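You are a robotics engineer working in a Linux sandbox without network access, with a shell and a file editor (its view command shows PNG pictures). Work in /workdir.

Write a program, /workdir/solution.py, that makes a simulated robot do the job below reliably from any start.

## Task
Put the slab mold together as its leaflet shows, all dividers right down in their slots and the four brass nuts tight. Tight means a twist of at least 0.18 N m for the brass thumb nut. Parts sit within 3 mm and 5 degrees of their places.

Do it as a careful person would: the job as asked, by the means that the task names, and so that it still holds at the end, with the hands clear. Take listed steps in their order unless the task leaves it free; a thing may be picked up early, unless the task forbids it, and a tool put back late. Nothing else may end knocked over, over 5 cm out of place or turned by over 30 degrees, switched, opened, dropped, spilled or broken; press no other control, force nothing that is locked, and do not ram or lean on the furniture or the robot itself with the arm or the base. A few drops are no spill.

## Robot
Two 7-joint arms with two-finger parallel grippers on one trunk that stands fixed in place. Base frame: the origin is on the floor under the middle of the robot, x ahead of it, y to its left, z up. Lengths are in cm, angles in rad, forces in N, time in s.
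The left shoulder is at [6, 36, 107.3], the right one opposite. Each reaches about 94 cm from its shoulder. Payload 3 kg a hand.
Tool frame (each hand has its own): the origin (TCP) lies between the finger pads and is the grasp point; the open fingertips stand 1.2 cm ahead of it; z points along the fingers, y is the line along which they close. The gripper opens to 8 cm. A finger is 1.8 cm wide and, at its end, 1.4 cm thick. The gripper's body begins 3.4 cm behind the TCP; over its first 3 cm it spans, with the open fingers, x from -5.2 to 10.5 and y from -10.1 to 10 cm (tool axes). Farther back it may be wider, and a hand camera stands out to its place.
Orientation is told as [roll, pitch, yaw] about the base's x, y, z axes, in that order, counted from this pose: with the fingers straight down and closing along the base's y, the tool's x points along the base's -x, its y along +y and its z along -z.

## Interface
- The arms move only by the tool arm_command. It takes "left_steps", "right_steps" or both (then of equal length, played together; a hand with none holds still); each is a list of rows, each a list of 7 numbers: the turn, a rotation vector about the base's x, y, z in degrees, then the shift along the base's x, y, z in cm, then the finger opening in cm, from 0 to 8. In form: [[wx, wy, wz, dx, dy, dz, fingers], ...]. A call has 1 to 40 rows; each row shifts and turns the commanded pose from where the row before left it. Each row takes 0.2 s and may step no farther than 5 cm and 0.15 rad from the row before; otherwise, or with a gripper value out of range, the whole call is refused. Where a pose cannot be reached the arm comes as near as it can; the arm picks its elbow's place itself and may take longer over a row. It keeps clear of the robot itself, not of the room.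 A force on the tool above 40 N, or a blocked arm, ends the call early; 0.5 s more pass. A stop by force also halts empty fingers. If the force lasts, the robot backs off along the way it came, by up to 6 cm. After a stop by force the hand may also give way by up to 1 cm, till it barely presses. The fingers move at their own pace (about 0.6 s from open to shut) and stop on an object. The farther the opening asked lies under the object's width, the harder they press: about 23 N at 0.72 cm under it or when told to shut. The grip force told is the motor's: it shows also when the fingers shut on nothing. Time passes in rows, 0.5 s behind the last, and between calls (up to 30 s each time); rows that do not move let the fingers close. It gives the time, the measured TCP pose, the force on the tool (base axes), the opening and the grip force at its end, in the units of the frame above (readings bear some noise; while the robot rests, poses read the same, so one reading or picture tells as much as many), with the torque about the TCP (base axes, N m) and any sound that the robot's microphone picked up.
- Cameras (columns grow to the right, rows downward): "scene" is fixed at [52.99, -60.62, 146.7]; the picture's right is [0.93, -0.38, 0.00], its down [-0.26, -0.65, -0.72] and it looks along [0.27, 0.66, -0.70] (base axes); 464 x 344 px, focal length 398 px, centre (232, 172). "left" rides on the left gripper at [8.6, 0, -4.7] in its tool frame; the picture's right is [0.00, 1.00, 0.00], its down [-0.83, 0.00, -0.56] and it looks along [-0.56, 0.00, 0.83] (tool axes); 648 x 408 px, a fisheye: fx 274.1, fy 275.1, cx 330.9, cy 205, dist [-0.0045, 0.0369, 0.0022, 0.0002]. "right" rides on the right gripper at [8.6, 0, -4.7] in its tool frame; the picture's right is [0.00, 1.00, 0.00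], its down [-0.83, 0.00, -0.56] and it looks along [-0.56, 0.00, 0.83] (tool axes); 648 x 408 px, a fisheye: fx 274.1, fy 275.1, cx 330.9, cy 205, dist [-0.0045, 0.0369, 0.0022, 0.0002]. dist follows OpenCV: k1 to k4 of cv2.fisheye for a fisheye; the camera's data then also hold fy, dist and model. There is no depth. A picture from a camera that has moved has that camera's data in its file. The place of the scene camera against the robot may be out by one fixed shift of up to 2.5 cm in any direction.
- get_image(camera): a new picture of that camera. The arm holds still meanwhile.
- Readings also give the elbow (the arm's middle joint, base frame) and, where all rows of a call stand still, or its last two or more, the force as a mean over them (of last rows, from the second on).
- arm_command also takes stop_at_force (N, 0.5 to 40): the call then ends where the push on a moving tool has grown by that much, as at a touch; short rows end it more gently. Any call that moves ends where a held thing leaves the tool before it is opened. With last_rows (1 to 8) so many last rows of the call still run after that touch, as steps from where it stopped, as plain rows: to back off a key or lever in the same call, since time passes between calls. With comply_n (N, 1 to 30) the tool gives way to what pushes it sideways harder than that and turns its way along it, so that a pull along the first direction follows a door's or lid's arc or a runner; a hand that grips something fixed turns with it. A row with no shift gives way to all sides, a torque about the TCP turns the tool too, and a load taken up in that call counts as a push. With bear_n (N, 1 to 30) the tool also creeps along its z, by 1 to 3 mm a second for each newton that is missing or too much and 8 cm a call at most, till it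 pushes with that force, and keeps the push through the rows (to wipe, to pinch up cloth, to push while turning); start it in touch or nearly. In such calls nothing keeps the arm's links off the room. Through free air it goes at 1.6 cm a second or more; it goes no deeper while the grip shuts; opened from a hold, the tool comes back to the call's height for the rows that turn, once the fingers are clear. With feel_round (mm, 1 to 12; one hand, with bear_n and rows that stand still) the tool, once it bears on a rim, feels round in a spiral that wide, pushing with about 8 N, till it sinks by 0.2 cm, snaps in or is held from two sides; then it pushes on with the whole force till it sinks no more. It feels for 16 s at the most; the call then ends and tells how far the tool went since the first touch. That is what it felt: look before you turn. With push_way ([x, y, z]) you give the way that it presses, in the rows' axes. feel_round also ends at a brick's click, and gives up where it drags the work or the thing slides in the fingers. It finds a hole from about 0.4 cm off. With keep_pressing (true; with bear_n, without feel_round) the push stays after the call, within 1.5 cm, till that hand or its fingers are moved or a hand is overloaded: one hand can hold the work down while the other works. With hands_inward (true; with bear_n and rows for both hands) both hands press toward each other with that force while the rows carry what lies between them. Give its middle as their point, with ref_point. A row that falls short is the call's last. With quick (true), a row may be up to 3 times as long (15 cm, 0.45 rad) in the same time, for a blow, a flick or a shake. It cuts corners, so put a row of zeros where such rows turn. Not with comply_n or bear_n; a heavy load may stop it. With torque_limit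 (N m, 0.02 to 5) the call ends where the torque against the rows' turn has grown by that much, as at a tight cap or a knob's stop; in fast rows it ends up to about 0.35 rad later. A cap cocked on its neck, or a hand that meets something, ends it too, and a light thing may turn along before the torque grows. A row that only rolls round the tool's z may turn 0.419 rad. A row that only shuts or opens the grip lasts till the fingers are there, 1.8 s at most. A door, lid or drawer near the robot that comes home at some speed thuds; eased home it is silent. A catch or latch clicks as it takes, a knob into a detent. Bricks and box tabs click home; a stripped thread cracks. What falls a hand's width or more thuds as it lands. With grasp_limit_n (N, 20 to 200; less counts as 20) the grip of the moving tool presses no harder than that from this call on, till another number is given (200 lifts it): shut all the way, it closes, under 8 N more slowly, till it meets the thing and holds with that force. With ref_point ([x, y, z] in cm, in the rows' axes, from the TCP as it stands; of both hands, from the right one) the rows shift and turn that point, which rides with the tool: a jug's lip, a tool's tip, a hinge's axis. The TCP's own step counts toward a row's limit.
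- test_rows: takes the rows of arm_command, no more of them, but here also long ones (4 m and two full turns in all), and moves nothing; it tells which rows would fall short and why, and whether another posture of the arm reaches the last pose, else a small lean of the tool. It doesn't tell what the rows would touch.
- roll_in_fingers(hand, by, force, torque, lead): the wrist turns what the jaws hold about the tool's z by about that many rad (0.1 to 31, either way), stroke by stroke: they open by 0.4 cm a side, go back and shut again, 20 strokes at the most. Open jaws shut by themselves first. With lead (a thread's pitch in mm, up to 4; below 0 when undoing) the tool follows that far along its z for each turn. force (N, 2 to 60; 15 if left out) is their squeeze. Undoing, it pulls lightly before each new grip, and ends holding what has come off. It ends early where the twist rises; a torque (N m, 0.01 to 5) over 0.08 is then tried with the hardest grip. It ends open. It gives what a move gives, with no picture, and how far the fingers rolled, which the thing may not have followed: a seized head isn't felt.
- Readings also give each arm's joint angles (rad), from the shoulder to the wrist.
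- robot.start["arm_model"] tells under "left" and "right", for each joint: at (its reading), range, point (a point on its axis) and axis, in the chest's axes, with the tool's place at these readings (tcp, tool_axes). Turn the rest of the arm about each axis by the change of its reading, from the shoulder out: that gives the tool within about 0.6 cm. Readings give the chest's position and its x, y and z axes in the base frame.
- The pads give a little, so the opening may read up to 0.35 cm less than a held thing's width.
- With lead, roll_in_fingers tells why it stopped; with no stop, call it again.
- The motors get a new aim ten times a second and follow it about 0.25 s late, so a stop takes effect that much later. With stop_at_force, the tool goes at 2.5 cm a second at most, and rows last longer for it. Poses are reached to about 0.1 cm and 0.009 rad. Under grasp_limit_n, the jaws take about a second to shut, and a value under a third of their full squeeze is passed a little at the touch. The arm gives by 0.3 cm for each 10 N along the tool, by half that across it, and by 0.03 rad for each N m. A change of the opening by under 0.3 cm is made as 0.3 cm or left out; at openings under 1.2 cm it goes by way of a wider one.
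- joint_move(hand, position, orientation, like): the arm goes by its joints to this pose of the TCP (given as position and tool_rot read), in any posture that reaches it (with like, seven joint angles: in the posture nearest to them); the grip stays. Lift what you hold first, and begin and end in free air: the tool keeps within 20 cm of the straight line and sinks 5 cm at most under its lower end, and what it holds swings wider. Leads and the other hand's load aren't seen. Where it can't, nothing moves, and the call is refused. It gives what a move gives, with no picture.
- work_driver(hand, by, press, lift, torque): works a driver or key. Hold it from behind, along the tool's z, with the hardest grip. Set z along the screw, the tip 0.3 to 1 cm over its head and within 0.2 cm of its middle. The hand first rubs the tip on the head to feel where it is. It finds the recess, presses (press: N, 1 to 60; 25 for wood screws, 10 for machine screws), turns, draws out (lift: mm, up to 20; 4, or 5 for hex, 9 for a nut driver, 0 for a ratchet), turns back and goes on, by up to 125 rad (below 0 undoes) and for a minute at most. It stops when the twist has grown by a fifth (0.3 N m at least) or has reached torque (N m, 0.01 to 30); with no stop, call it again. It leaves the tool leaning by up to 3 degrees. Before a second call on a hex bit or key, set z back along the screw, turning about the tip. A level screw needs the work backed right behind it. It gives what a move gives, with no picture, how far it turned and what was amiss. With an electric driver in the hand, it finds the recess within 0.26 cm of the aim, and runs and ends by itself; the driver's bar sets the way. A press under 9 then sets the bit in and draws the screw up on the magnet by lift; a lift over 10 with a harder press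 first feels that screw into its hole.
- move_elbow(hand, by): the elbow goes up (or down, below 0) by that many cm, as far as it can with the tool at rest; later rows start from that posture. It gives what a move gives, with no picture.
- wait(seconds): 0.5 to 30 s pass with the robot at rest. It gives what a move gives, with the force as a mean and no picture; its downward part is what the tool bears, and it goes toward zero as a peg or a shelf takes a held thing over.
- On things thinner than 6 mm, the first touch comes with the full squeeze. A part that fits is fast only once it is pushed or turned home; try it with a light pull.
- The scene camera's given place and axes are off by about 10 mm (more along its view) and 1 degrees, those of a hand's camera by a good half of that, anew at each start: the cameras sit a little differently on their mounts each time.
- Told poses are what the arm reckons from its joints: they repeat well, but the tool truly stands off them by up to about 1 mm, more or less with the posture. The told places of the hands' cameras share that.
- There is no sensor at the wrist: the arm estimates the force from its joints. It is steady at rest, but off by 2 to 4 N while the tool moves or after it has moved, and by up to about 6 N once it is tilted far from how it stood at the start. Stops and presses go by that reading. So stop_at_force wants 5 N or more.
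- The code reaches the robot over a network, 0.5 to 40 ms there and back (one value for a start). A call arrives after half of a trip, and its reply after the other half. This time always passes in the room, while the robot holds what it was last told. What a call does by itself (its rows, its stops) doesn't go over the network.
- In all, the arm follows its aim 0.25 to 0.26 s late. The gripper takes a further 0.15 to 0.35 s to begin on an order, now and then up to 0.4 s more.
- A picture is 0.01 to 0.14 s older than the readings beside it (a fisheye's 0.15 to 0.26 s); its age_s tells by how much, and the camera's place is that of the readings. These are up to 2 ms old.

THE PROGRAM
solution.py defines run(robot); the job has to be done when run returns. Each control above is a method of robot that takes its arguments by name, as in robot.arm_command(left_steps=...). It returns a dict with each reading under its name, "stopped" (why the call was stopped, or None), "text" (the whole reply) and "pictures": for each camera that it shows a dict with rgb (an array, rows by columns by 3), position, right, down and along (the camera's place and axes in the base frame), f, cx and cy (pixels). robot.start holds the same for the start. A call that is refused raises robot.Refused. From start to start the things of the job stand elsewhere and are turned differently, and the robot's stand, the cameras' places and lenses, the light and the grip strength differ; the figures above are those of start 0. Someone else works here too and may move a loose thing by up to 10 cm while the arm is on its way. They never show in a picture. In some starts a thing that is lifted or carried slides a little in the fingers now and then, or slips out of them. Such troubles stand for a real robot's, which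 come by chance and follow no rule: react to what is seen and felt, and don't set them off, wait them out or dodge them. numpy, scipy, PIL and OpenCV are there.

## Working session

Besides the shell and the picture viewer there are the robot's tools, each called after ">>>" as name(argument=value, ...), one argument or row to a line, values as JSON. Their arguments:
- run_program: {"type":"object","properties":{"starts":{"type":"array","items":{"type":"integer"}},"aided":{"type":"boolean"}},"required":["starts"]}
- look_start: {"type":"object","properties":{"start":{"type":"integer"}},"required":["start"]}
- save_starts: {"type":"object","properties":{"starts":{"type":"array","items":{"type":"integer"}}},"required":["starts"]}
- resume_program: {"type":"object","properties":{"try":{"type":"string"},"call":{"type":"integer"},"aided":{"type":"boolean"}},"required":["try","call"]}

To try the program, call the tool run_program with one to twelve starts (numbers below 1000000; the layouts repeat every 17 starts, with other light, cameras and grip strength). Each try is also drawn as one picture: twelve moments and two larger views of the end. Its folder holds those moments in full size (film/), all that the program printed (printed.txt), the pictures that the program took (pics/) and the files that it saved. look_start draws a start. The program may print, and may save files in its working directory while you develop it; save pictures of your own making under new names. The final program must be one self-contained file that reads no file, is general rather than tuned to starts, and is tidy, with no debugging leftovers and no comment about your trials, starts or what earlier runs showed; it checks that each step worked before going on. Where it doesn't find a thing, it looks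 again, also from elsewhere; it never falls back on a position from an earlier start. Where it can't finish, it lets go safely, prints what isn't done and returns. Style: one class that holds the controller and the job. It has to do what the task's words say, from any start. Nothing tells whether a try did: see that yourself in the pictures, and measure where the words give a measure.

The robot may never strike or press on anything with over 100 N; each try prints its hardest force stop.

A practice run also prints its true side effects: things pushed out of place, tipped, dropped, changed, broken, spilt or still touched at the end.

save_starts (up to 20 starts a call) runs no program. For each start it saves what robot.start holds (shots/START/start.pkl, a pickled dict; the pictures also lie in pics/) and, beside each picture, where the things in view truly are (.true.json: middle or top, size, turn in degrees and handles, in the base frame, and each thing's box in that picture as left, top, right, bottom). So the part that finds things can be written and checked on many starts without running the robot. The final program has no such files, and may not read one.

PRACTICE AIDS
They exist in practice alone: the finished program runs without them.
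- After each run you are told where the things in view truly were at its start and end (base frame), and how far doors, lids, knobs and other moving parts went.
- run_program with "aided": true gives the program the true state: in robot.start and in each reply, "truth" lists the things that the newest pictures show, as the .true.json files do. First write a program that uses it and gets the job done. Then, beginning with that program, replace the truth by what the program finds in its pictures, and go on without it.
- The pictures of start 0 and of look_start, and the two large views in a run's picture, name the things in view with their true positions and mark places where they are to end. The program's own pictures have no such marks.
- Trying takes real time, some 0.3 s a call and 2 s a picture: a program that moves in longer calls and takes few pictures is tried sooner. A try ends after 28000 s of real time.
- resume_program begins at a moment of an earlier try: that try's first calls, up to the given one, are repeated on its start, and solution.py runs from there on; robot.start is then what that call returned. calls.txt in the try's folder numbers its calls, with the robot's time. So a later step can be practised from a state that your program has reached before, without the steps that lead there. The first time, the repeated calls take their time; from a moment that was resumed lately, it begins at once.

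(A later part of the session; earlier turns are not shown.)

View /tmp/w.png

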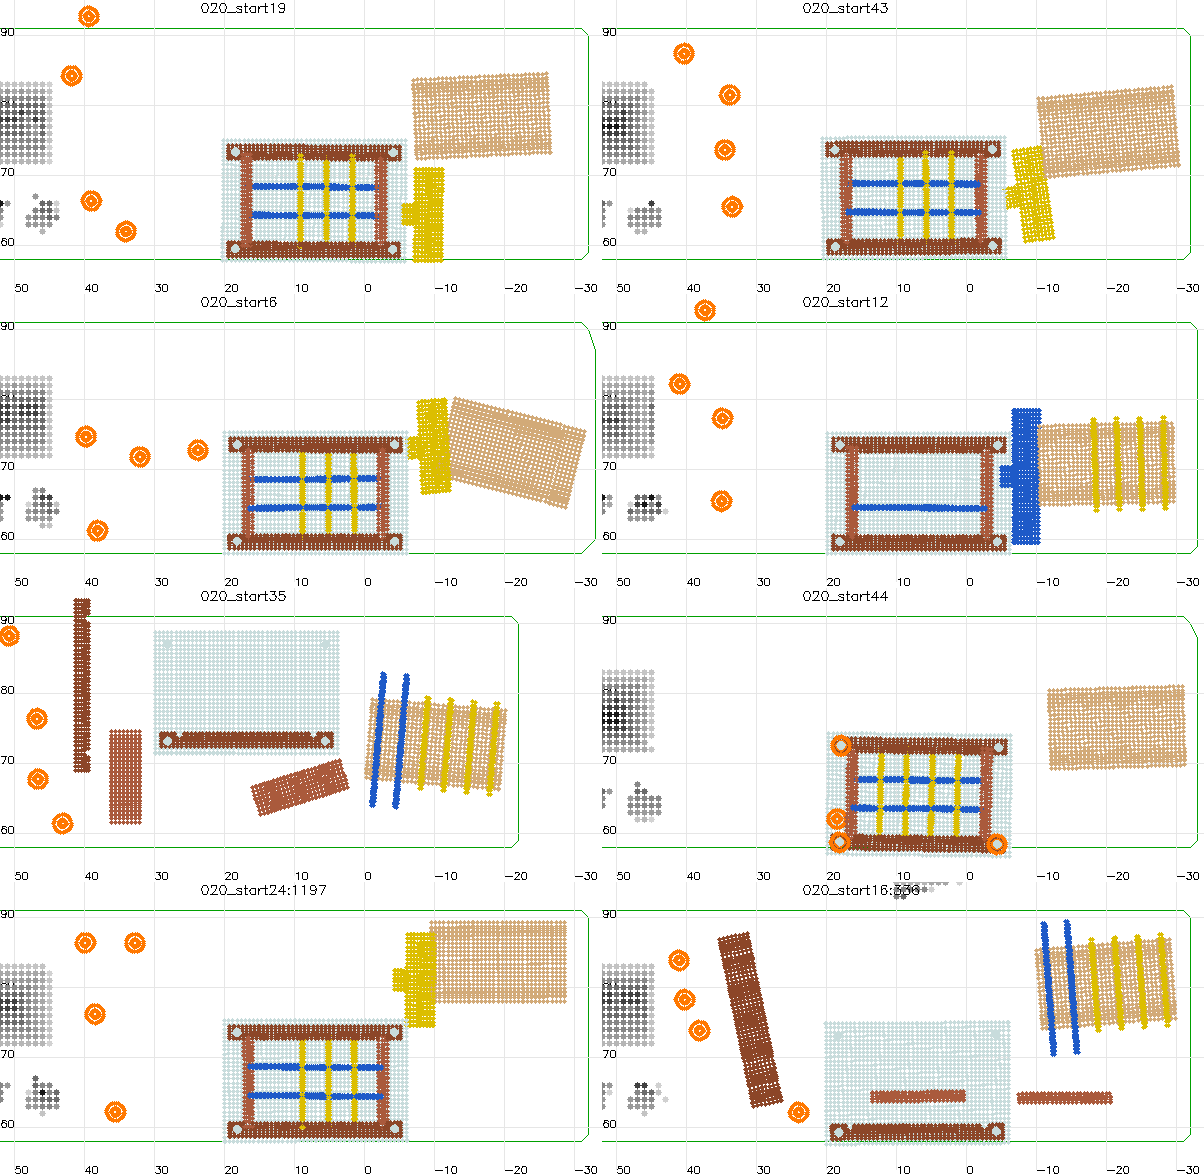

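```bash
cd /workdir && wc -l src/*.py && cat src/a_head.py src/d_move.py
```

```text
  316 src/a_head.py
  284 src/b_see.py
  237 src/c_find.py
  294 src/d_move.py
  486 src/e_job.py
   22 src/z_run.py
 1639 total
"""Puts the slab mold together: long walls, short walls, long dividers, cross dividers, nuts.

Each part is a small model of boxes and cylinders. Its pose comes from fitting the model's edges to the pictures
of the hand cameras, which are first calibrated on the mold's base. Lengths are in cm, angles in rad, and poses
are 4 x 4 matrices. A part's frame has its origin under its middle, x along its length, and its grooves on -y.
"""
from contextlib import suppress
from functools import partial
from itertools import product
from operator import itemgetter
from types import SimpleNamespace as Record

import cv2
import numpy as np
from scipy import ndimage
from scipy.spatial.transform import Rotation

SIDE, OTHER = {'left': 1, 'right': -1}, {'left': 'right', 'right': 'left'}
DOWN = np.diag([-1., 1, -1, 1])
AREA = (54, 104, -38, 66)
ARM, WRIST, WRIST_OFFSET = 71.9, 20.7, 8.8
TRAVEL, HEADROOM = 15.5, 10.
FINGERTIP = 1.17
TIGHT = .25
SPACING = np.array([.15, .06, .15])

TABLE, WHITE, BROWN, BLUE, YELLOW, BRASS, STEEL, WOOD, DARK, HAND, ANY, LIT = range(12)
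TOP_COLOUR = np.array([(140, 145, 145), (225, 220, 205), (140, 95, 75), (70, 110, 155), (190, 155, 55),
                       (210, 175, 70), (150, 150, 150), (150, 110, 65), (30, 20, 16), (90, 90, 90)], float)
SIDE_COLOUR = TOP_COLOUR * np.array([1, .62, .55, .55, .6, .6, .8, .6, 1, 1])[:, None]

PLATE, WALL, STUD_TOP, NUT = 2.2, 4., 7.5, 1.4
STUD_X, STUD_Y, SHORT_X, BLUE_Y, YELLOW_X = 11.25, 6.9, 9.6, 2.05, (-5.49, -1.83, 1.83, 5.49)
HOLDER_FLOOR, HOLDER_PITCH = .6, 3.28
COUNT = {'long': 2, 'short': 2, 'blue': 2, 'yellow': 4, 'nut': 4}
TAKER = {'short': 'long', 'blue': 'short', 'yellow': 'long'}
STRIDE = {'long': 1.85, 'short': 1.35, 'blue': 2.1, 'yellow': 1.4}
WALLS, DIVIDERS = ('long', 'short'), ('blue', 'yellow')
NAME = {'long': 'long wall', 'short': 'short wall', 'blue': 'long divider', 'yellow': 'cross divider', 'nut': 'nut'}

# How far a pose may be off before a fit: along, across, up, roll, pitch, yaw.
ON_TABLE = (.5, .5, .05, .006, .003, .05)
IN_HOLDER = (.5, .5, .05, .06, .003, .05)
ANYHOW = (.5, .5, .5, .15, .15, .15)
ASTRAY = (.3, .3, .3, .04, .02, .02)
GRASPED = (.3, .1, .06, .002, .004, .002)
IN_MOLD = (.08, .08, .1, .01, .005, .006)
BASE_SPREAD = (.3, .3, .04, .001, .001, .02)
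ARM_SPREAD = (.05, .05, .05, .0015, .0015, .0015)

inv, norm = np.linalg.inv, np.linalg.norm


def pose(shift=(0, 0, 0), turn=(0, 0, 0)):
    frame = np.eye(4)
    frame[:3, :3], frame[:3, 3] = Rotation.from_rotvec(turn).as_matrix(), shift
    return frame


def level(x, y, z, yaw=0.):
    return pose((x, y, z), (0, 0, yaw))


def raised(frame, height):
    return pose((0, 0, height)) @ frame


def tool(place, yaw, lean=0.):
    """A tool pose with the fingers down; a positive lean lifts the camera."""
    return level(*place, yaw) @ pose(turn=(0, lean, 0)) @ DOWN


def apply(frame, points):
    return np.asarray(points) @ frame[:3, :3].T + frame[:3, 3]


def twist(frame):
    return np.r_[frame[:3, 3], Rotation.from_matrix(frame[:3, :3]).as_rotvec()]


def heading(frame):
    return np.arctan2(frame[1, 0], frame[0, 0])


def wrapped(angle):
    return (angle + np.pi) % (2 * np.pi) - np.pi


def ramp(value, start, end):
    return np.clip((value - start) / (end - start), 0, 1)


def told_camera(shot):
    camera = pose(shot['position'])
    camera[:3, :3] = Rotation.from_matrix(np.c_[shot['right'], shot['down'], shot['along']]).as_matrix()
    return camera


def link(frame, spread=None):
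    """A pose that a fit may change, with the spread (3 shifts, 3 turns) of the belief in it; None is fixed."""
    return Record(frame=frame.copy(), belief=frame.copy(), spread=spread)


def product_of(links):
    frame = np.eye(4)
    for item in links:
        frame = frame @ item.frame
    return frame


def comb(length, y0, y1, z0, z1, cuts=()):
    """The boxes that are left of a bar after the cuts, each given as (middle, width)."""
    ends = [-length / 2] + [e for x, w in sorted(cuts) for e in (x - w / 2, x + w / 2)] + [length / 2]
    return [((a, y0, z0), (b, y1, z1)) for a, b in zip(ends[::2], ends[1::2])]


def skin_of(boxes, posts=()):
    """Points all over the outside of boxes and posts."""
    points = []
    for low, high in boxes:
        grid = np.array(list(product(*(np.linspace(a, b, int((b - a) / .6) + 2) for a, b in zip(low, high)))))
        points.extend(grid[((grid == low) | (grid == high)).any(1)])
    for (x, y, radius, foot, top, _), angle in product(posts, np.arange(24) * np.pi / 12):
        heights = np.linspace(foot, top, int((top - foot) / .6) + 2)
        points.extend((x + radius * np.cos(angle), y + radius * np.sin(angle), z) for z in heights)
    return np.array(points)


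def solid(material, sharp, blunt=(), posts=(), holes=(), rounding=0.):
    """A shape of boxes and upright posts (x, y, radius, foot, top, material), with points along its edges.

    The blunt boxes stand for chamfered or rounded parts: their crosswise edges don't show.
    """
    boxes = np.array([*sharp, *blunt], float).reshape(-1, 2, 3)
    points, tangents, outward = [], [], []
    for (number, (low, high)), axis, a, b in product(enumerate(boxes), range(3), (0, 1), (0, 1)):
        if axis == 1 and number >= len(sharp):
            continue
        across, count = [k for k in range(3) if k != axis], max(1, round((high - low)[axis] / SPACING[axis]))
        line = np.tile(low, (count, 1))
        line[:, across] += (high - low)[across] * (a, b)
        line[:, axis] += (np.arange(count) + .5) * (high - low)[axis] / count
        corners = np.dot(list(product((-1, 1), repeat=2)), np.eye(3)[across])
        beside = (line[:, None] - .01 * corners)[:, :, None]
        filled = ((beside > boxes[:, 0]) & (beside < boxes[:, 1])).all(3).any(2)
        edge = filled.sum(1) % 2 == 1
        points.append(line[edge])
        tangents.append(np.tile(np.eye(3)[axis], (edge.sum(), 1)))
        outward.append((filled @ corners * (filled.sum(1, keepdims=True) == 1))[edge])
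    for x, y, radius, z in [(*ring[:3], z) for ring in (*posts, *holes) for z in ring[3:5]]:
        angle = np.linspace(0, 2 * np.pi, int(radius * 52), endpoint=False)
        points.append(np.c_[x + radius * np.cos(angle), y + radius * np.sin(angle), z + 0 * angle])
        tangents.append(np.c_[-np.sin(angle), np.cos(angle), 0 * angle])
        outward.append(0 * points[-1])
    points = np.vstack(points)
    return Record(material=material, boxes=boxes, posts=posts, holes=holes, rounding=rounding, points=points,
                  tangents=np.vstack(tangents), outward=np.vstack(outward), skin=skin_of(boxes, posts),
                  bounds=np.array([points.min(0), points.max(0)]))


def mold_shapes():
    narrow, pair = [(x, .45) for x in YELLOW_X], [(-BLUE_Y, .45), (BLUE_Y, .45)]
    wide, mouths = [(-SHORT_X, 1.35), (SHORT_X, 1.35)], [(x, .72) for x in YELLOW_X]
    tab, tab_top = comb(2.6, -.15, .15, WALL, 5.4), comb(2.6, -.15, .15, 5.4, 5.9)
    studs = [(a * STUD_X, b * STUD_Y, .3, PLATE, STUD_TOP, STEEL) for a in (-1, 1) for b in (-1, 1)]
    return {
        'base': solid(WHITE, comb(26, -8.6, 8.6, 0, PLATE), posts=studs, rounding=.1),
        'long': solid(BROWN, comb(24.4, -.3, .9, 0, WALL) + comb(24.4, -.9, -.3, 0, WALL, narrow + wide),
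                      holes=[(a * STUD_X, 0, .37, 0, WALL) for a in (-1, 1)], rounding=.1),
        'short': solid(BROWN, comb(13, -.1, .6, 0, WALL) + comb(13, -.6, -.1, 0, WALL, pair), rounding=.1),
        'blue': solid(BLUE, comb(18.8, -.15, .15, 0, 1.9) + comb(18.8, -.15, .15, 1.9, 3.85, [(x, .42) for x in YELLOW_X])
                      + comb(18.8, -.15, .15, 3.85, WALL, [(0, 18)]) + tab,
                      comb(18, -.15, .15, 3.85, WALL, mouths) + tab_top),
        'yellow': solid(YELLOW, comb(13, -.15, .15, 2, WALL) + comb(13, -.15, .15, 0, 2, pair) + tab, tab_top),
        'nut': solid(BRASS, [], posts=[(0, 0, 1.25, .4, NUT, BRASS), (0, 0, .5, 0, .4, BRASS)],
                     holes=[(0, 0, .34, .4, NUT)]),
        'holder': solid(WOOD, comb(11.2, -9.5, 9.5, 0, HOLDER_FLOOR) + comb(9.6, -9.5, 9.5, HOLDER_FLOOR, 1.8, [(0, 6.4)]))}


def gripper_boxes(width, extra=0.):
    """The gripper at an opening as boxes in the tool frame, each grown by the extra."""
    boxes = [((-1.3, -10.2, -5), (1.3, 10.2, -3.4)), ((-3, -10.2, -10), (3, 10.2, -4.2)),
             ((-5.2, -1.5, -8.2), (0, 1.5, -4.3)), ((0, -1.5, -12), (10.5, 1.5, -5.4)),
             ((7.6, -1.5, -8), (9.6, 1.5, -4.7)), ((-5, -5, -28), (5, 5, -10))]
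    finger = (0, 1.4, -.7, FINGERTIP), (0, 1.7, -1.1, -.7), (.1, 2.1, -1.7, -1.1), (.3, 2.6, -3.4, -1.7)
    for side, (y0, y1, z0, z1) in product((-1, 1), finger):
        near, far = sorted(side * (width / 2 + np.array([y0, y1])))
        boxes.append(((-.9, near, z0), (.9, far, z1)))
    return np.array(boxes) + np.array([[-extra], [extra]])


def lowest(frame, boxes):
    """The height of the lowest corner of each box, given in a frame."""
    return frame[2, 3] + (boxes * frame[2, :3]).min(1).sum(1)


def posture(shape, quarter):
    """The pose in which a shape rests on a level frame after so many quarter turns about its length."""
    frame = pose(turn=(quarter * np.pi / 2, 0, 0)) @ pose((0, 0, -min(WALL, shape.bounds[1, 2]) / 2))
    return raised(frame, -lowest(frame, shape.bounds[None])[0])


def quarter_of(up):
    """The number of quarter turns about its length at which a part lies, given the upward direction in its axes."""
    return round(np.arctan2(up[1], up[2]) / (np.pi / 2)) % 4


def cheapest(plans):
    return min((plan for plan in plans if plan and np.isfinite(plan.cost)), key=lambda plan: plan.cost, default=None)


def box_distance(points, boxes):
    """The signed distance from each point to the nearest box."""
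    gap = abs(points[:, None] - boxes.mean(1)) - (boxes[:, 1] - boxes[:, 0]) / 2
    return (norm(np.maximum(gap, 0), axis=2) + np.minimum(gap.max(2), 0)).min(1)


def slab_hits(origin, directions, boxes):
    """Where rays enter each box, where they leave it, and where they enter its three slabs."""
    scale = 1 / np.where(abs(directions) < 1e-9, 1e-9, directions)[:, None]
    first, second = (boxes[:, 0] - origin) * scale, (boxes[:, 1] - origin) * scale
    entries = np.minimum(first, second)
    return entries.max(2), np.maximum(first, second).min(2), entries


def shape_hits(shape, origin, directions):
    """The depth, the normal and the material at which rays in the shape's frame meet it."""
    rows = np.arange(len(directions))
    depth, normal = np.full(len(rows), np.inf), np.zeros((len(rows), 3))
    material = np.full(len(rows), shape.material)
    if len(shape.boxes):
        enter, leave, entries = slab_hits(origin, directions, shape.boxes)
        enter = np.where((enter < leave) & (enter > 0), enter, np.inf)
        depth, axis = enter.min(1), entries[rows, enter.argmin(1)].argmax(1)
        normal[rows, axis] = -np.sign(directions[rows, axis])
    for x, y, radius, foot, top, skin in shape.posts:
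        offset, flat, rise = origin[:2] - (x, y), directions[:, :2], directions[:, 2] + 1e-12
        square, half = (flat ** 2).sum(1) + 1e-12, flat @ offset
        root = np.sqrt(np.maximum(half ** 2 - square * (offset @ offset - radius ** 2), 0))
        caps, mantle = np.sort([(foot - origin[2]) / rise, (top - origin[2]) / rise], 0), (-half - root) / square
        enter = np.maximum(caps[0], mantle)
        hit = (enter < np.minimum(caps[1], (root - half) / square)) & (enter > 0) & (enter < depth)
        outward = np.where((caps[0] > mantle)[:, None], np.outer(-np.sign(rise), (0, 0, 1)),
                           np.c_[(offset + enter[:, None] * flat) / radius, 0 * rise])
        depth[hit], normal[hit], material[hit] = enter[hit], outward[hit], skin
    spot = origin + np.where(np.isfinite(depth), depth, 0)[:, None] * directions
    for x, y, radius, _, _ in shape.holes:
        material[(norm(spot[:, :2] - (x, y), axis=1) < radius) & (abs(normal[:, 2]) > .5)] = DARK
    if shape.material == BROWN:
        material[((spot > shape.bounds[0] + .01) & (spot < shape.bounds[1] - .01)).all(1)] = DARK
    return depth, normal, material


def cast(origin, directions, scene, table):
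    """Follows rays into a list of (shape, pose); gives their depth, the index met, its material and its normal."""
    depth = np.where(directions[:, 2] < -1e-3, (table - .02 - origin[2]) / np.minimum(directions[:, 2], -1e-3), 1e4)
    index, material = np.full(len(depth), -1), np.full(len(depth), TABLE)
    normals = np.tile((0, 0, 1.), (len(depth), 1))
    for k, (shape, frame) in enumerate(scene):
        start, ways = (origin - frame[:3, 3]) @ frame[:3, :3], directions @ frame[:3, :3]
        enter, leave, _ = slab_hits(start, ways, shape.bounds[None])
        near = np.flatnonzero((enter[:, 0] < np.minimum(leave[:, 0], depth)) & (leave[:, 0] > 0))
        if len(near):
            reach, normal, skin = shape_hits(shape, start, ways[near])
            hit = reach < depth[near]
            rays = near[hit]
            depth[rays], index[rays], material[rays] = reach[hit], k, skin[hit]
            normals[rays] = normal[hit] @ frame[:3, :3].T
    return depth, index, material, normals


def fisheye(lens, angle):
    return angle * np.polyval([*lens.dist[::-1], 1], angle ** 2)


def project(lens, points):
    """The pixels of points given in the camera's frame."""
    radius = np.hypot(points[..., 0], points[..., 1]) + 1e-12
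    scale = fisheye(lens, np.arctan2(radius, points[..., 2]).clip(0, 1.6)) / radius
    return lens.centre + lens.focal * points[..., :2] * scale[..., None]


def rays_of(lens, pixels):
    """The unit directions of pixels in the camera's frame."""
    flat, angles = (pixels - lens.centre) / lens.focal, np.linspace(0, 1.6, 400)
    radius = norm(flat, axis=-1, keepdims=True) + 1e-12
    angle = np.interp(radius, fisheye(lens, angles), angles)
    return np.concatenate([np.sin(angle) * flat / radius, np.cos(angle)], -1)


def in_picture(lens, pixels):
    return ((pixels > 5) & (pixels < lens.size - 6)).all(-1) & (norm((pixels - lens.centre) / lens.focal, axis=-1) < 1.1)


def tone(colour):
    """Colours on a scale on which a shadow shifts all three channels alike."""
    return np.log(np.maximum(colour, 0) + 25)


def colour_classes(image):
    """How much each pixel of a balanced picture looks like each material, from 0 to 255."""
    smooth = cv2.GaussianBlur(image, (0, 0), .8)
    log = np.log(smooth + 6)
    red, blue = log[..., 0] - log[..., 1], log[..., 2] - log[..., 1]
    tint, hue, light = np.hypot(red, blue), np.degrees(np.arctan2(-blue, red)), smooth.mean(2) / 144
    classes = {ANY: np.maximum(ramp(tint, .1, .16), ramp(light, 1.2, 1.35)),
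               LIT: ramp(light, .7, .9),
               WHITE: ramp(tint, .24, .18) * ramp(light, 1.12, 1.3),
               BROWN: ramp(tint, .14, .22) * ramp(hue, 5, 15) * ramp(hue, 52, 44),
< truncated lines 318-400 >
...ay, 1.5)), step=.5, stop_at_force=20)
                             and self.move(hand, goal, step=1.5))

    def travel(self, hand, goal, opening=None):
        """Goes to a pose over the top of everything; larger turns are made near the robot, where there is room."""
        self.park(OTHER[hand])
        self.parked.discard(hand)
        if not self.rise(hand):
            return False
        start, over = self.aim[hand], self.overhead(hand, goal)
        stops = [over, goal]
        if norm(twist(inv(start) @ goal)[3:]) > .3:
            out = (start[:2, 3] + goal[:2, 3]) / 2 - self.shoulder[hand][:2]
            middle = np.r_[self.shoulder[hand][:2] + out * np.clip(norm(out), 58, 69) / norm(out),
                           max(start[2, 3], over[2, 3])]
            stops = [self.within_reach(hand, pose(middle - frame[:3, 3]) @ frame) for frame in (start, goal)] + stops
        return all(self.move(hand, stop, opening) for stop in stops if not np.allclose(stop, self.aim[hand]))

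    def park(self, *hands):
        """Takes hands out of the way, to their own side, and gives the arms their natural posture again."""
        for hand in set(hands) - self.parked:
            place = [62, 46 * SIDE[hand], self.table + 24]
            self.rise(hand)
            try:
                self.reading = self.robot.joint_move(hand=hand, position=place, orientation=[0, 0, 0],
                                                     like=[0, .2, 0, 2.1, 0, .8, 0])
                self.aim[hand] = self.tool_pose(hand) if self.reading['stopped'] else tool(place, 0)
            except self.robot.Refused:
                self.move(hand, tool(place, 0))
            self.parked.add(hand)

    # ------------------------------------------------------------------ planning

    def obstacles(self, *left_out):
        """Points on everything that stands about, but for the things left out and those in a hand."""
        points = [self.clutter]
        for thing in self.things:
            if not isinstance(thing.carrier, str) and all(thing is not other for other in left_out):
                points.append(apply(self.where(thing), thing.shape.skin))
        return np.vstack(points)

    def pose_cost(self, hand, frame, opening, obstacles):
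        """How awkward a tool pose is for the reach, the wrist and the room around the gripper."""
        spare = self.spare_reach(hand, frame)
        if spare < .8 or frame[2, 2] > -.4 or opening > 8:
            return np.inf
        boxes, turned = gripper_boxes(opening), abs(self.attitude(hand, frame)[6] - self.wrist_middle(hand, frame))
        heights = lowest(frame, boxes) - self.table
        if turned > 2.7 or heights[:6].min() < .8 or heights.min() < -.25:
            return np.inf
        local = apply(inv(frame), obstacles)
        room = box_distance(local[(abs(local + (0, 0, 12)) < (11.5, 11.2, 14.1)).all(1)], boxes).min(initial=9)
        if room < .1:
            return np.inf
        return .4 * max(0, 3.5 - spare) ** 2 + .2 * turned + 4 * max(0, turned - 2.3) + 6 * max(0, .9 - room) ** 2

    def failures(self, frame):
        """The cost of trying a tool pose again at which the hand has failed before."""
        return 4 * sum(abs(frame - failed).max() < .3 for failed in self.failed_picks)

    def grasps(self, part):
        """The ways to take a part as it lies: by its faces or, if it lies flat, by its top and bottom edges.

        Each has a cost, a tool pose in the part's frame, and the turn by which the closing fingers bring the part
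        into line. By a ready grasp it can go into its slot; an outer one leaves its top free for the other hand.
        """
        nut, wall, roll = part.kind == 'nut', part.kind in WALLS, np.arctan2(*self.where(part)[2, 1:3])
        offsets = (0,) if nut else np.arange(-4, 5) * STRIDE[part.kind]
        yaws, leans = np.arange(0, 2 * np.pi, np.pi / 12 if nut else np.pi), np.radians(np.arange(-35, 41, 5))
        for quarter in range(1 if nut else 4):
            flat, lying = quarter % 2, posture(part.shape, quarter)
            slants = [(tilt, wrapped(quarter * np.pi / 2 + tilt - roll)) for tilt in np.arange(-3, 4) / 5]
            turns = [(8 * abs(tilt) + (20 if flat else 6) * abs(slant), (slant, 0, 0))
                     for tilt, slant in slants if abs(slant) < (.3 if flat else .65)]
            if wall and not quarter and abs(roll) < .1:
                turns += [(20 * abs(skew), (0, 0, skew)) for skew in np.arange(-4, 5) / 4 if skew]
            for offset, yaw, lean in product(offsets, yaws, leans) if turns else ():
                tab = part.kind in DIVIDERS and not (offset or quarter)
                height = lying[2, 3] + WALL * (not quarter) - .8 + 1.6 * tab
                if nut or flat:
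                    height = (.45 if nut else .15) + (FINGERTIP - .3) * np.cos(lean) + .9 * abs(np.sin(lean))
                frame = inv(lying) @ tool((offset, 0, height), yaw, lean) @ pose((0, 0, -.3))
                outer = flat and -.4 < lean < -.15 and frame[0, 3] * np.sign(frame[0, 0]) > 5.3
                for cost, turn in [(0, (0, 0, 0))] if nut else turns:
                    yield Record(cost=cost + .5 * abs(offset) + max(3 * lean, -4 * lean), pose=frame, turn=turn,
                                 quarter=quarter, flat=flat, lean=lean, outer=outer,
                                 ready=tab or (not quarter and (nut or wall)))

    @staticmethod
    def span(part, frame, clearance=0.):
        """The opening at which fingers at this pose in the part's frame go round it."""
        x, y, z = apply(inv(frame), part.shape.skin).T
        span = 2 * abs(y[(abs(x) < 1.1) & (z < FINGERTIP + .2)]).max(initial=0)
        return max(1.4, span + clearance) if clearance else span

    def plan(self, part, grasps, goals, hands=SIDE):
        """The cheapest way to take a part by one of the grasps and set it at one of the goals (cost, pose)."""
        here, others, best = self.where(part), self.obstacles(part), Record(cost=np.inf)
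        around, place_costs = np.vstack([others, apply(here, part.shape.skin)]), {}
        there = others if part.slot is None else self.obstacles(self.base, *self.fitted())
        least = min((extra for extra, _ in goals), default=np.inf)
        covered = part.slot is None and any(self.room(part, raised(here, height), others) < .2 for height in range(2, 8))
        for grasp, hand in product(sorted(grasps, key=lambda grasp: grasp.cost), hands):
            if grasp.cost + least >= best.cost:
                break
            turned = pose(grasp.pose[:3, 3], grasp.turn) @ pose(-grasp.pose[:3, 3])
            frame = here @ turned @ grasp.pose
            if self.spare_reach(hand, frame) < .8 or (grasp.turn[2] and self.room(part, here @ turned, others) < .7):
                continue
            openings = [self.span(part, turned @ grasp.pose, clearance) for clearance in (.9, .45)]
            cost, opening = min((self.pose_cost(hand, frame, opening, around), opening) for opening in openings)
            cost += grasp.cost + self.failures(frame)
            for k, (extra, goal) in enumerate(goals):
                key = hand, k, id(grasp.pose)
                if cost + extra < best.cost and key not in place_costs:
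                    place_costs[key] = self.pose_cost(hand, goal @ grasp.pose, self.span(part, grasp.pose, .9), there)
                if cost + extra + place_costs.get(key, np.inf) < best.cost:
                    best = Record(cost=cost + extra + place_costs[key], part=part, start=here, goal=goal, hand=hand,
                                  grasp=grasp, frame=frame, opening=opening, handover=None)
        best.cost += 25 * covered
        return cheapest([best])

    def plan_handover(self, part, goals):
        """The cheapest way to pick up a flat part near one end and pass it to the hand that sets it at a goal."""
        plans, grasps, others = [], [grasp for grasp in self.grasps(part) if grasp.outer], self.obstacles(part)
        for giver, sense in product(SIDE, (1, -1)):
            meeting = pose((68, 0, self.table + 20), (0, -1.15, 0)) @ level(0, 0, 0, sense * SIDE[giver] * np.pi / 2)
            plan = self.plan(part, [grasp for grasp in grasps if sense * grasp.pose[0, 3] > 0], [(8, meeting)], [giver])
            offsets, height = (np.arange(3) * STRIDE[part.kind], 3.5) if part.kind in WALLS else ([0], 5.1)
            for offset, (extra, goal) in product(offsets, goals) if plan else ():
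                grasp = tool((-sense * offset, 0, height), np.pi * (sense < 0))
                cost = extra + offset + self.pose_cost(OTHER[giver], goal @ grasp, self.span(part, grasp, .9), others)
                plans.append(Record(**{**vars(plan), 'cost': plan.cost + cost, 'goal': goal,
                                       'handover': Record(hand=OTHER[giver], meeting=meeting, pose=grasp)}))
        return cheapest(plans)

    def rated_places(self, part, quarter, places):
        """Adds to the cost of each place (cost, pose) how awkward it is to take the part from there; the best first."""
        others, rated = self.obstacles(part), []
        grasps = sorted(((grasp.cost + 15 * (not grasp.ready and not grasp.outer), grasp.pose)
                         for grasp in self.grasps(self.thing(part.kind, posture(part.shape, quarter)))
                         if norm(grasp.turn) < .01 and (grasp.outer or abs(grasp.lean) < .01)), key=itemgetter(0))
        openings = [self.span(part, grasp, .9) for _, grasp in grasps]
        for extra, frame in places:
            least, near = 40, others[norm(others[:, :2] - frame[:2, 3], axis=1) < 25]
            for ((cost, grasp), opening), hand in product(zip(grasps, openings), SIDE):
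                if cost < least:
                    least = min(least, cost + self.pose_cost(hand, frame @ grasp, opening, near))
            rated.append((extra + least, frame))
        return sorted(rated, key=itemgetter(0))

    def plan_shift(self, part, avoid):
        """The cheapest way to carry a part to a free place, lying as it does."""
        grasps, plans = list(self.grasps(part)), []
        for quarter in {grasp.quarter for grasp in grasps}:
            goals = self.resting_places(part, quarter, avoid)
            goals = self.rated_places(part, quarter, goals) if quarter % 2 else goals
            plans.append(self.plan(part, [grasp for grasp in grasps if grasp.quarter == quarter], goals[:30]))
        return cheapest(plans)

    def drag_places(self, part):
        """The free places (cost, pose) to which a part could be drawn over the table, the best first."""
        here, others, quarter, places = self.where(part), self.obstacles(part), quarter_of(self.where(part)[2]), []
        lying = posture(part.shape, quarter)
        for way in np.array(list(product(np.arange(-15, 15.1, 1.5), np.arange(-15, 15.1, 1.5), [0]))):
            goal = level(*((here @ inv(lying))[:2, 3] + way[:2]), self.table, heading(here)) @ lying
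            if 2 < norm(way) < 16 and self.margin(part, goal) > 1.5 and self.room(part, goal, others) > .5:
                steps = np.outer(np.arange(.5, norm(way), .5), way / norm(way))
                rubbing = sum(self.room(part, pose(step) @ here, others) < .25 for step in steps)
                places.append((.3 * norm(way) + rubbing, goal))
        return self.rated_places(part, quarter, places)

    def plan_drag(self, part):
        """The cheapest way to press the shut fingers on a part and draw it to a place where it can be taken."""
        here, others, goals, best = self.where(part), self.obstacles(part), self.drag_places(part)[:25], Record(cost=99)
        skin, middle = apply(here, part.shape.skin), min(WALL, part.shape.bounds[1, 2]) / 2
        for hand, along, turn, lean in product(SIDE, (0, -.35, .35, -.7, .7), np.arange(12) * np.pi / 6, (0, -.35, .35)):
            spot = along * part.shape.bounds[1, 0], 0, middle
            under = norm(skin[:, :2] - apply(here, spot)[:2], axis=1) < 1.5
            frame = tool((*apply(here, spot)[:2], skin[under, 2].max() + FINGERTIP), heading(here) + turn, lean)
            cost = 6 * abs(along) + 4 * abs(lean) + self.pose_cost(hand, frame, 0, others) + self.failures(frame)
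            for extra, goal in goals:
                if cost + extra < best.cost:
                    way = (apply(goal, spot) - apply(here, spot)) * (1, 1, 0)
                    fall = 0, 0, apply(goal, part.shape.skin)[:, 2].max() - skin[under, 2].max()
                    extra += max(self.pose_cost(hand, pose(share * (way + fall)) @ frame, 0, others)
                                 for share in (.3, .65, 1))
                    if cost + extra < best.cost:
                        best = Record(cost=cost + extra, part=part, hand=hand, frame=frame, way=way)
        return best if best.cost < 99 else None

    @staticmethod
    def room(thing, frame, points):
        """How far the nearest of the points is from a thing at this pose."""
        local, bounds = apply(inv(frame), points), thing.shape.bounds
        return box_distance(local[((local > bounds[0] - 5) & (local < bounds[1] + 5)).all(1)], bounds[None]).min(initial=5)

    def resting_places(self, part, quarter=0, avoid=()):
        """Free places (cost, pose) to set a part down within easy reach, clear of the base poses to avoid."""
        here, others, lying, places = self.where(part), self.obstacles(part), posture(part.shape, quarter), []
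        for x, y in product(np.arange(60, 83, 2.), np.arange(*AREA[2:], 2.)):
            near = others[norm(others[:, :2] - (x, y), axis=1) < part.shape.bounds[1, 0] + 5]
            spare = sorted(self.spare_reach(hand, tool((x, y, self.table + 3), 0)) for hand in SIDE)
            for yaw in np.arange(1 if part.kind == 'nut' else 8) * np.pi / 8 if spare[1] > 1.5 else ():
                frame = level(x, y, self.table, yaw) @ lying
                room = min(self.room(part, frame, near), self.margin(part, frame) - 1.5)
                if room > .8 and not self.in_way(part, frame, avoid):
                    cost = .1 * norm((frame - here)[:2, 3]) + max(0, 4 - room) + max(0, 5 - spare[not quarter])
                    places += [(cost, level(x, y, self.table, yaw + turn) @ lying) for turn in (0, np.pi)]
        if part.kind == 'short' and avoid and not quarter:
            taken = [other.link.frame[1, 3] for other in self.things if other.carrier is self.base]
            places += [(-3, self.where(self.base) @ level(0, y, PLATE, turn)) for y in (-2, 2) for turn in (0, np.pi)
                       if all(abs(y - other) > 2.5 for other in taken)]
        return sorted(places, key=itemgetter(0))

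    def in_way(self, thing, frame, base_poses):
        """Whether a thing at this pose would touch the base at one of these poses."""
        points = apply(frame, thing.shape.skin)
        return any(self.room(self.base, base, points) < 1 for base in base_poses)
```

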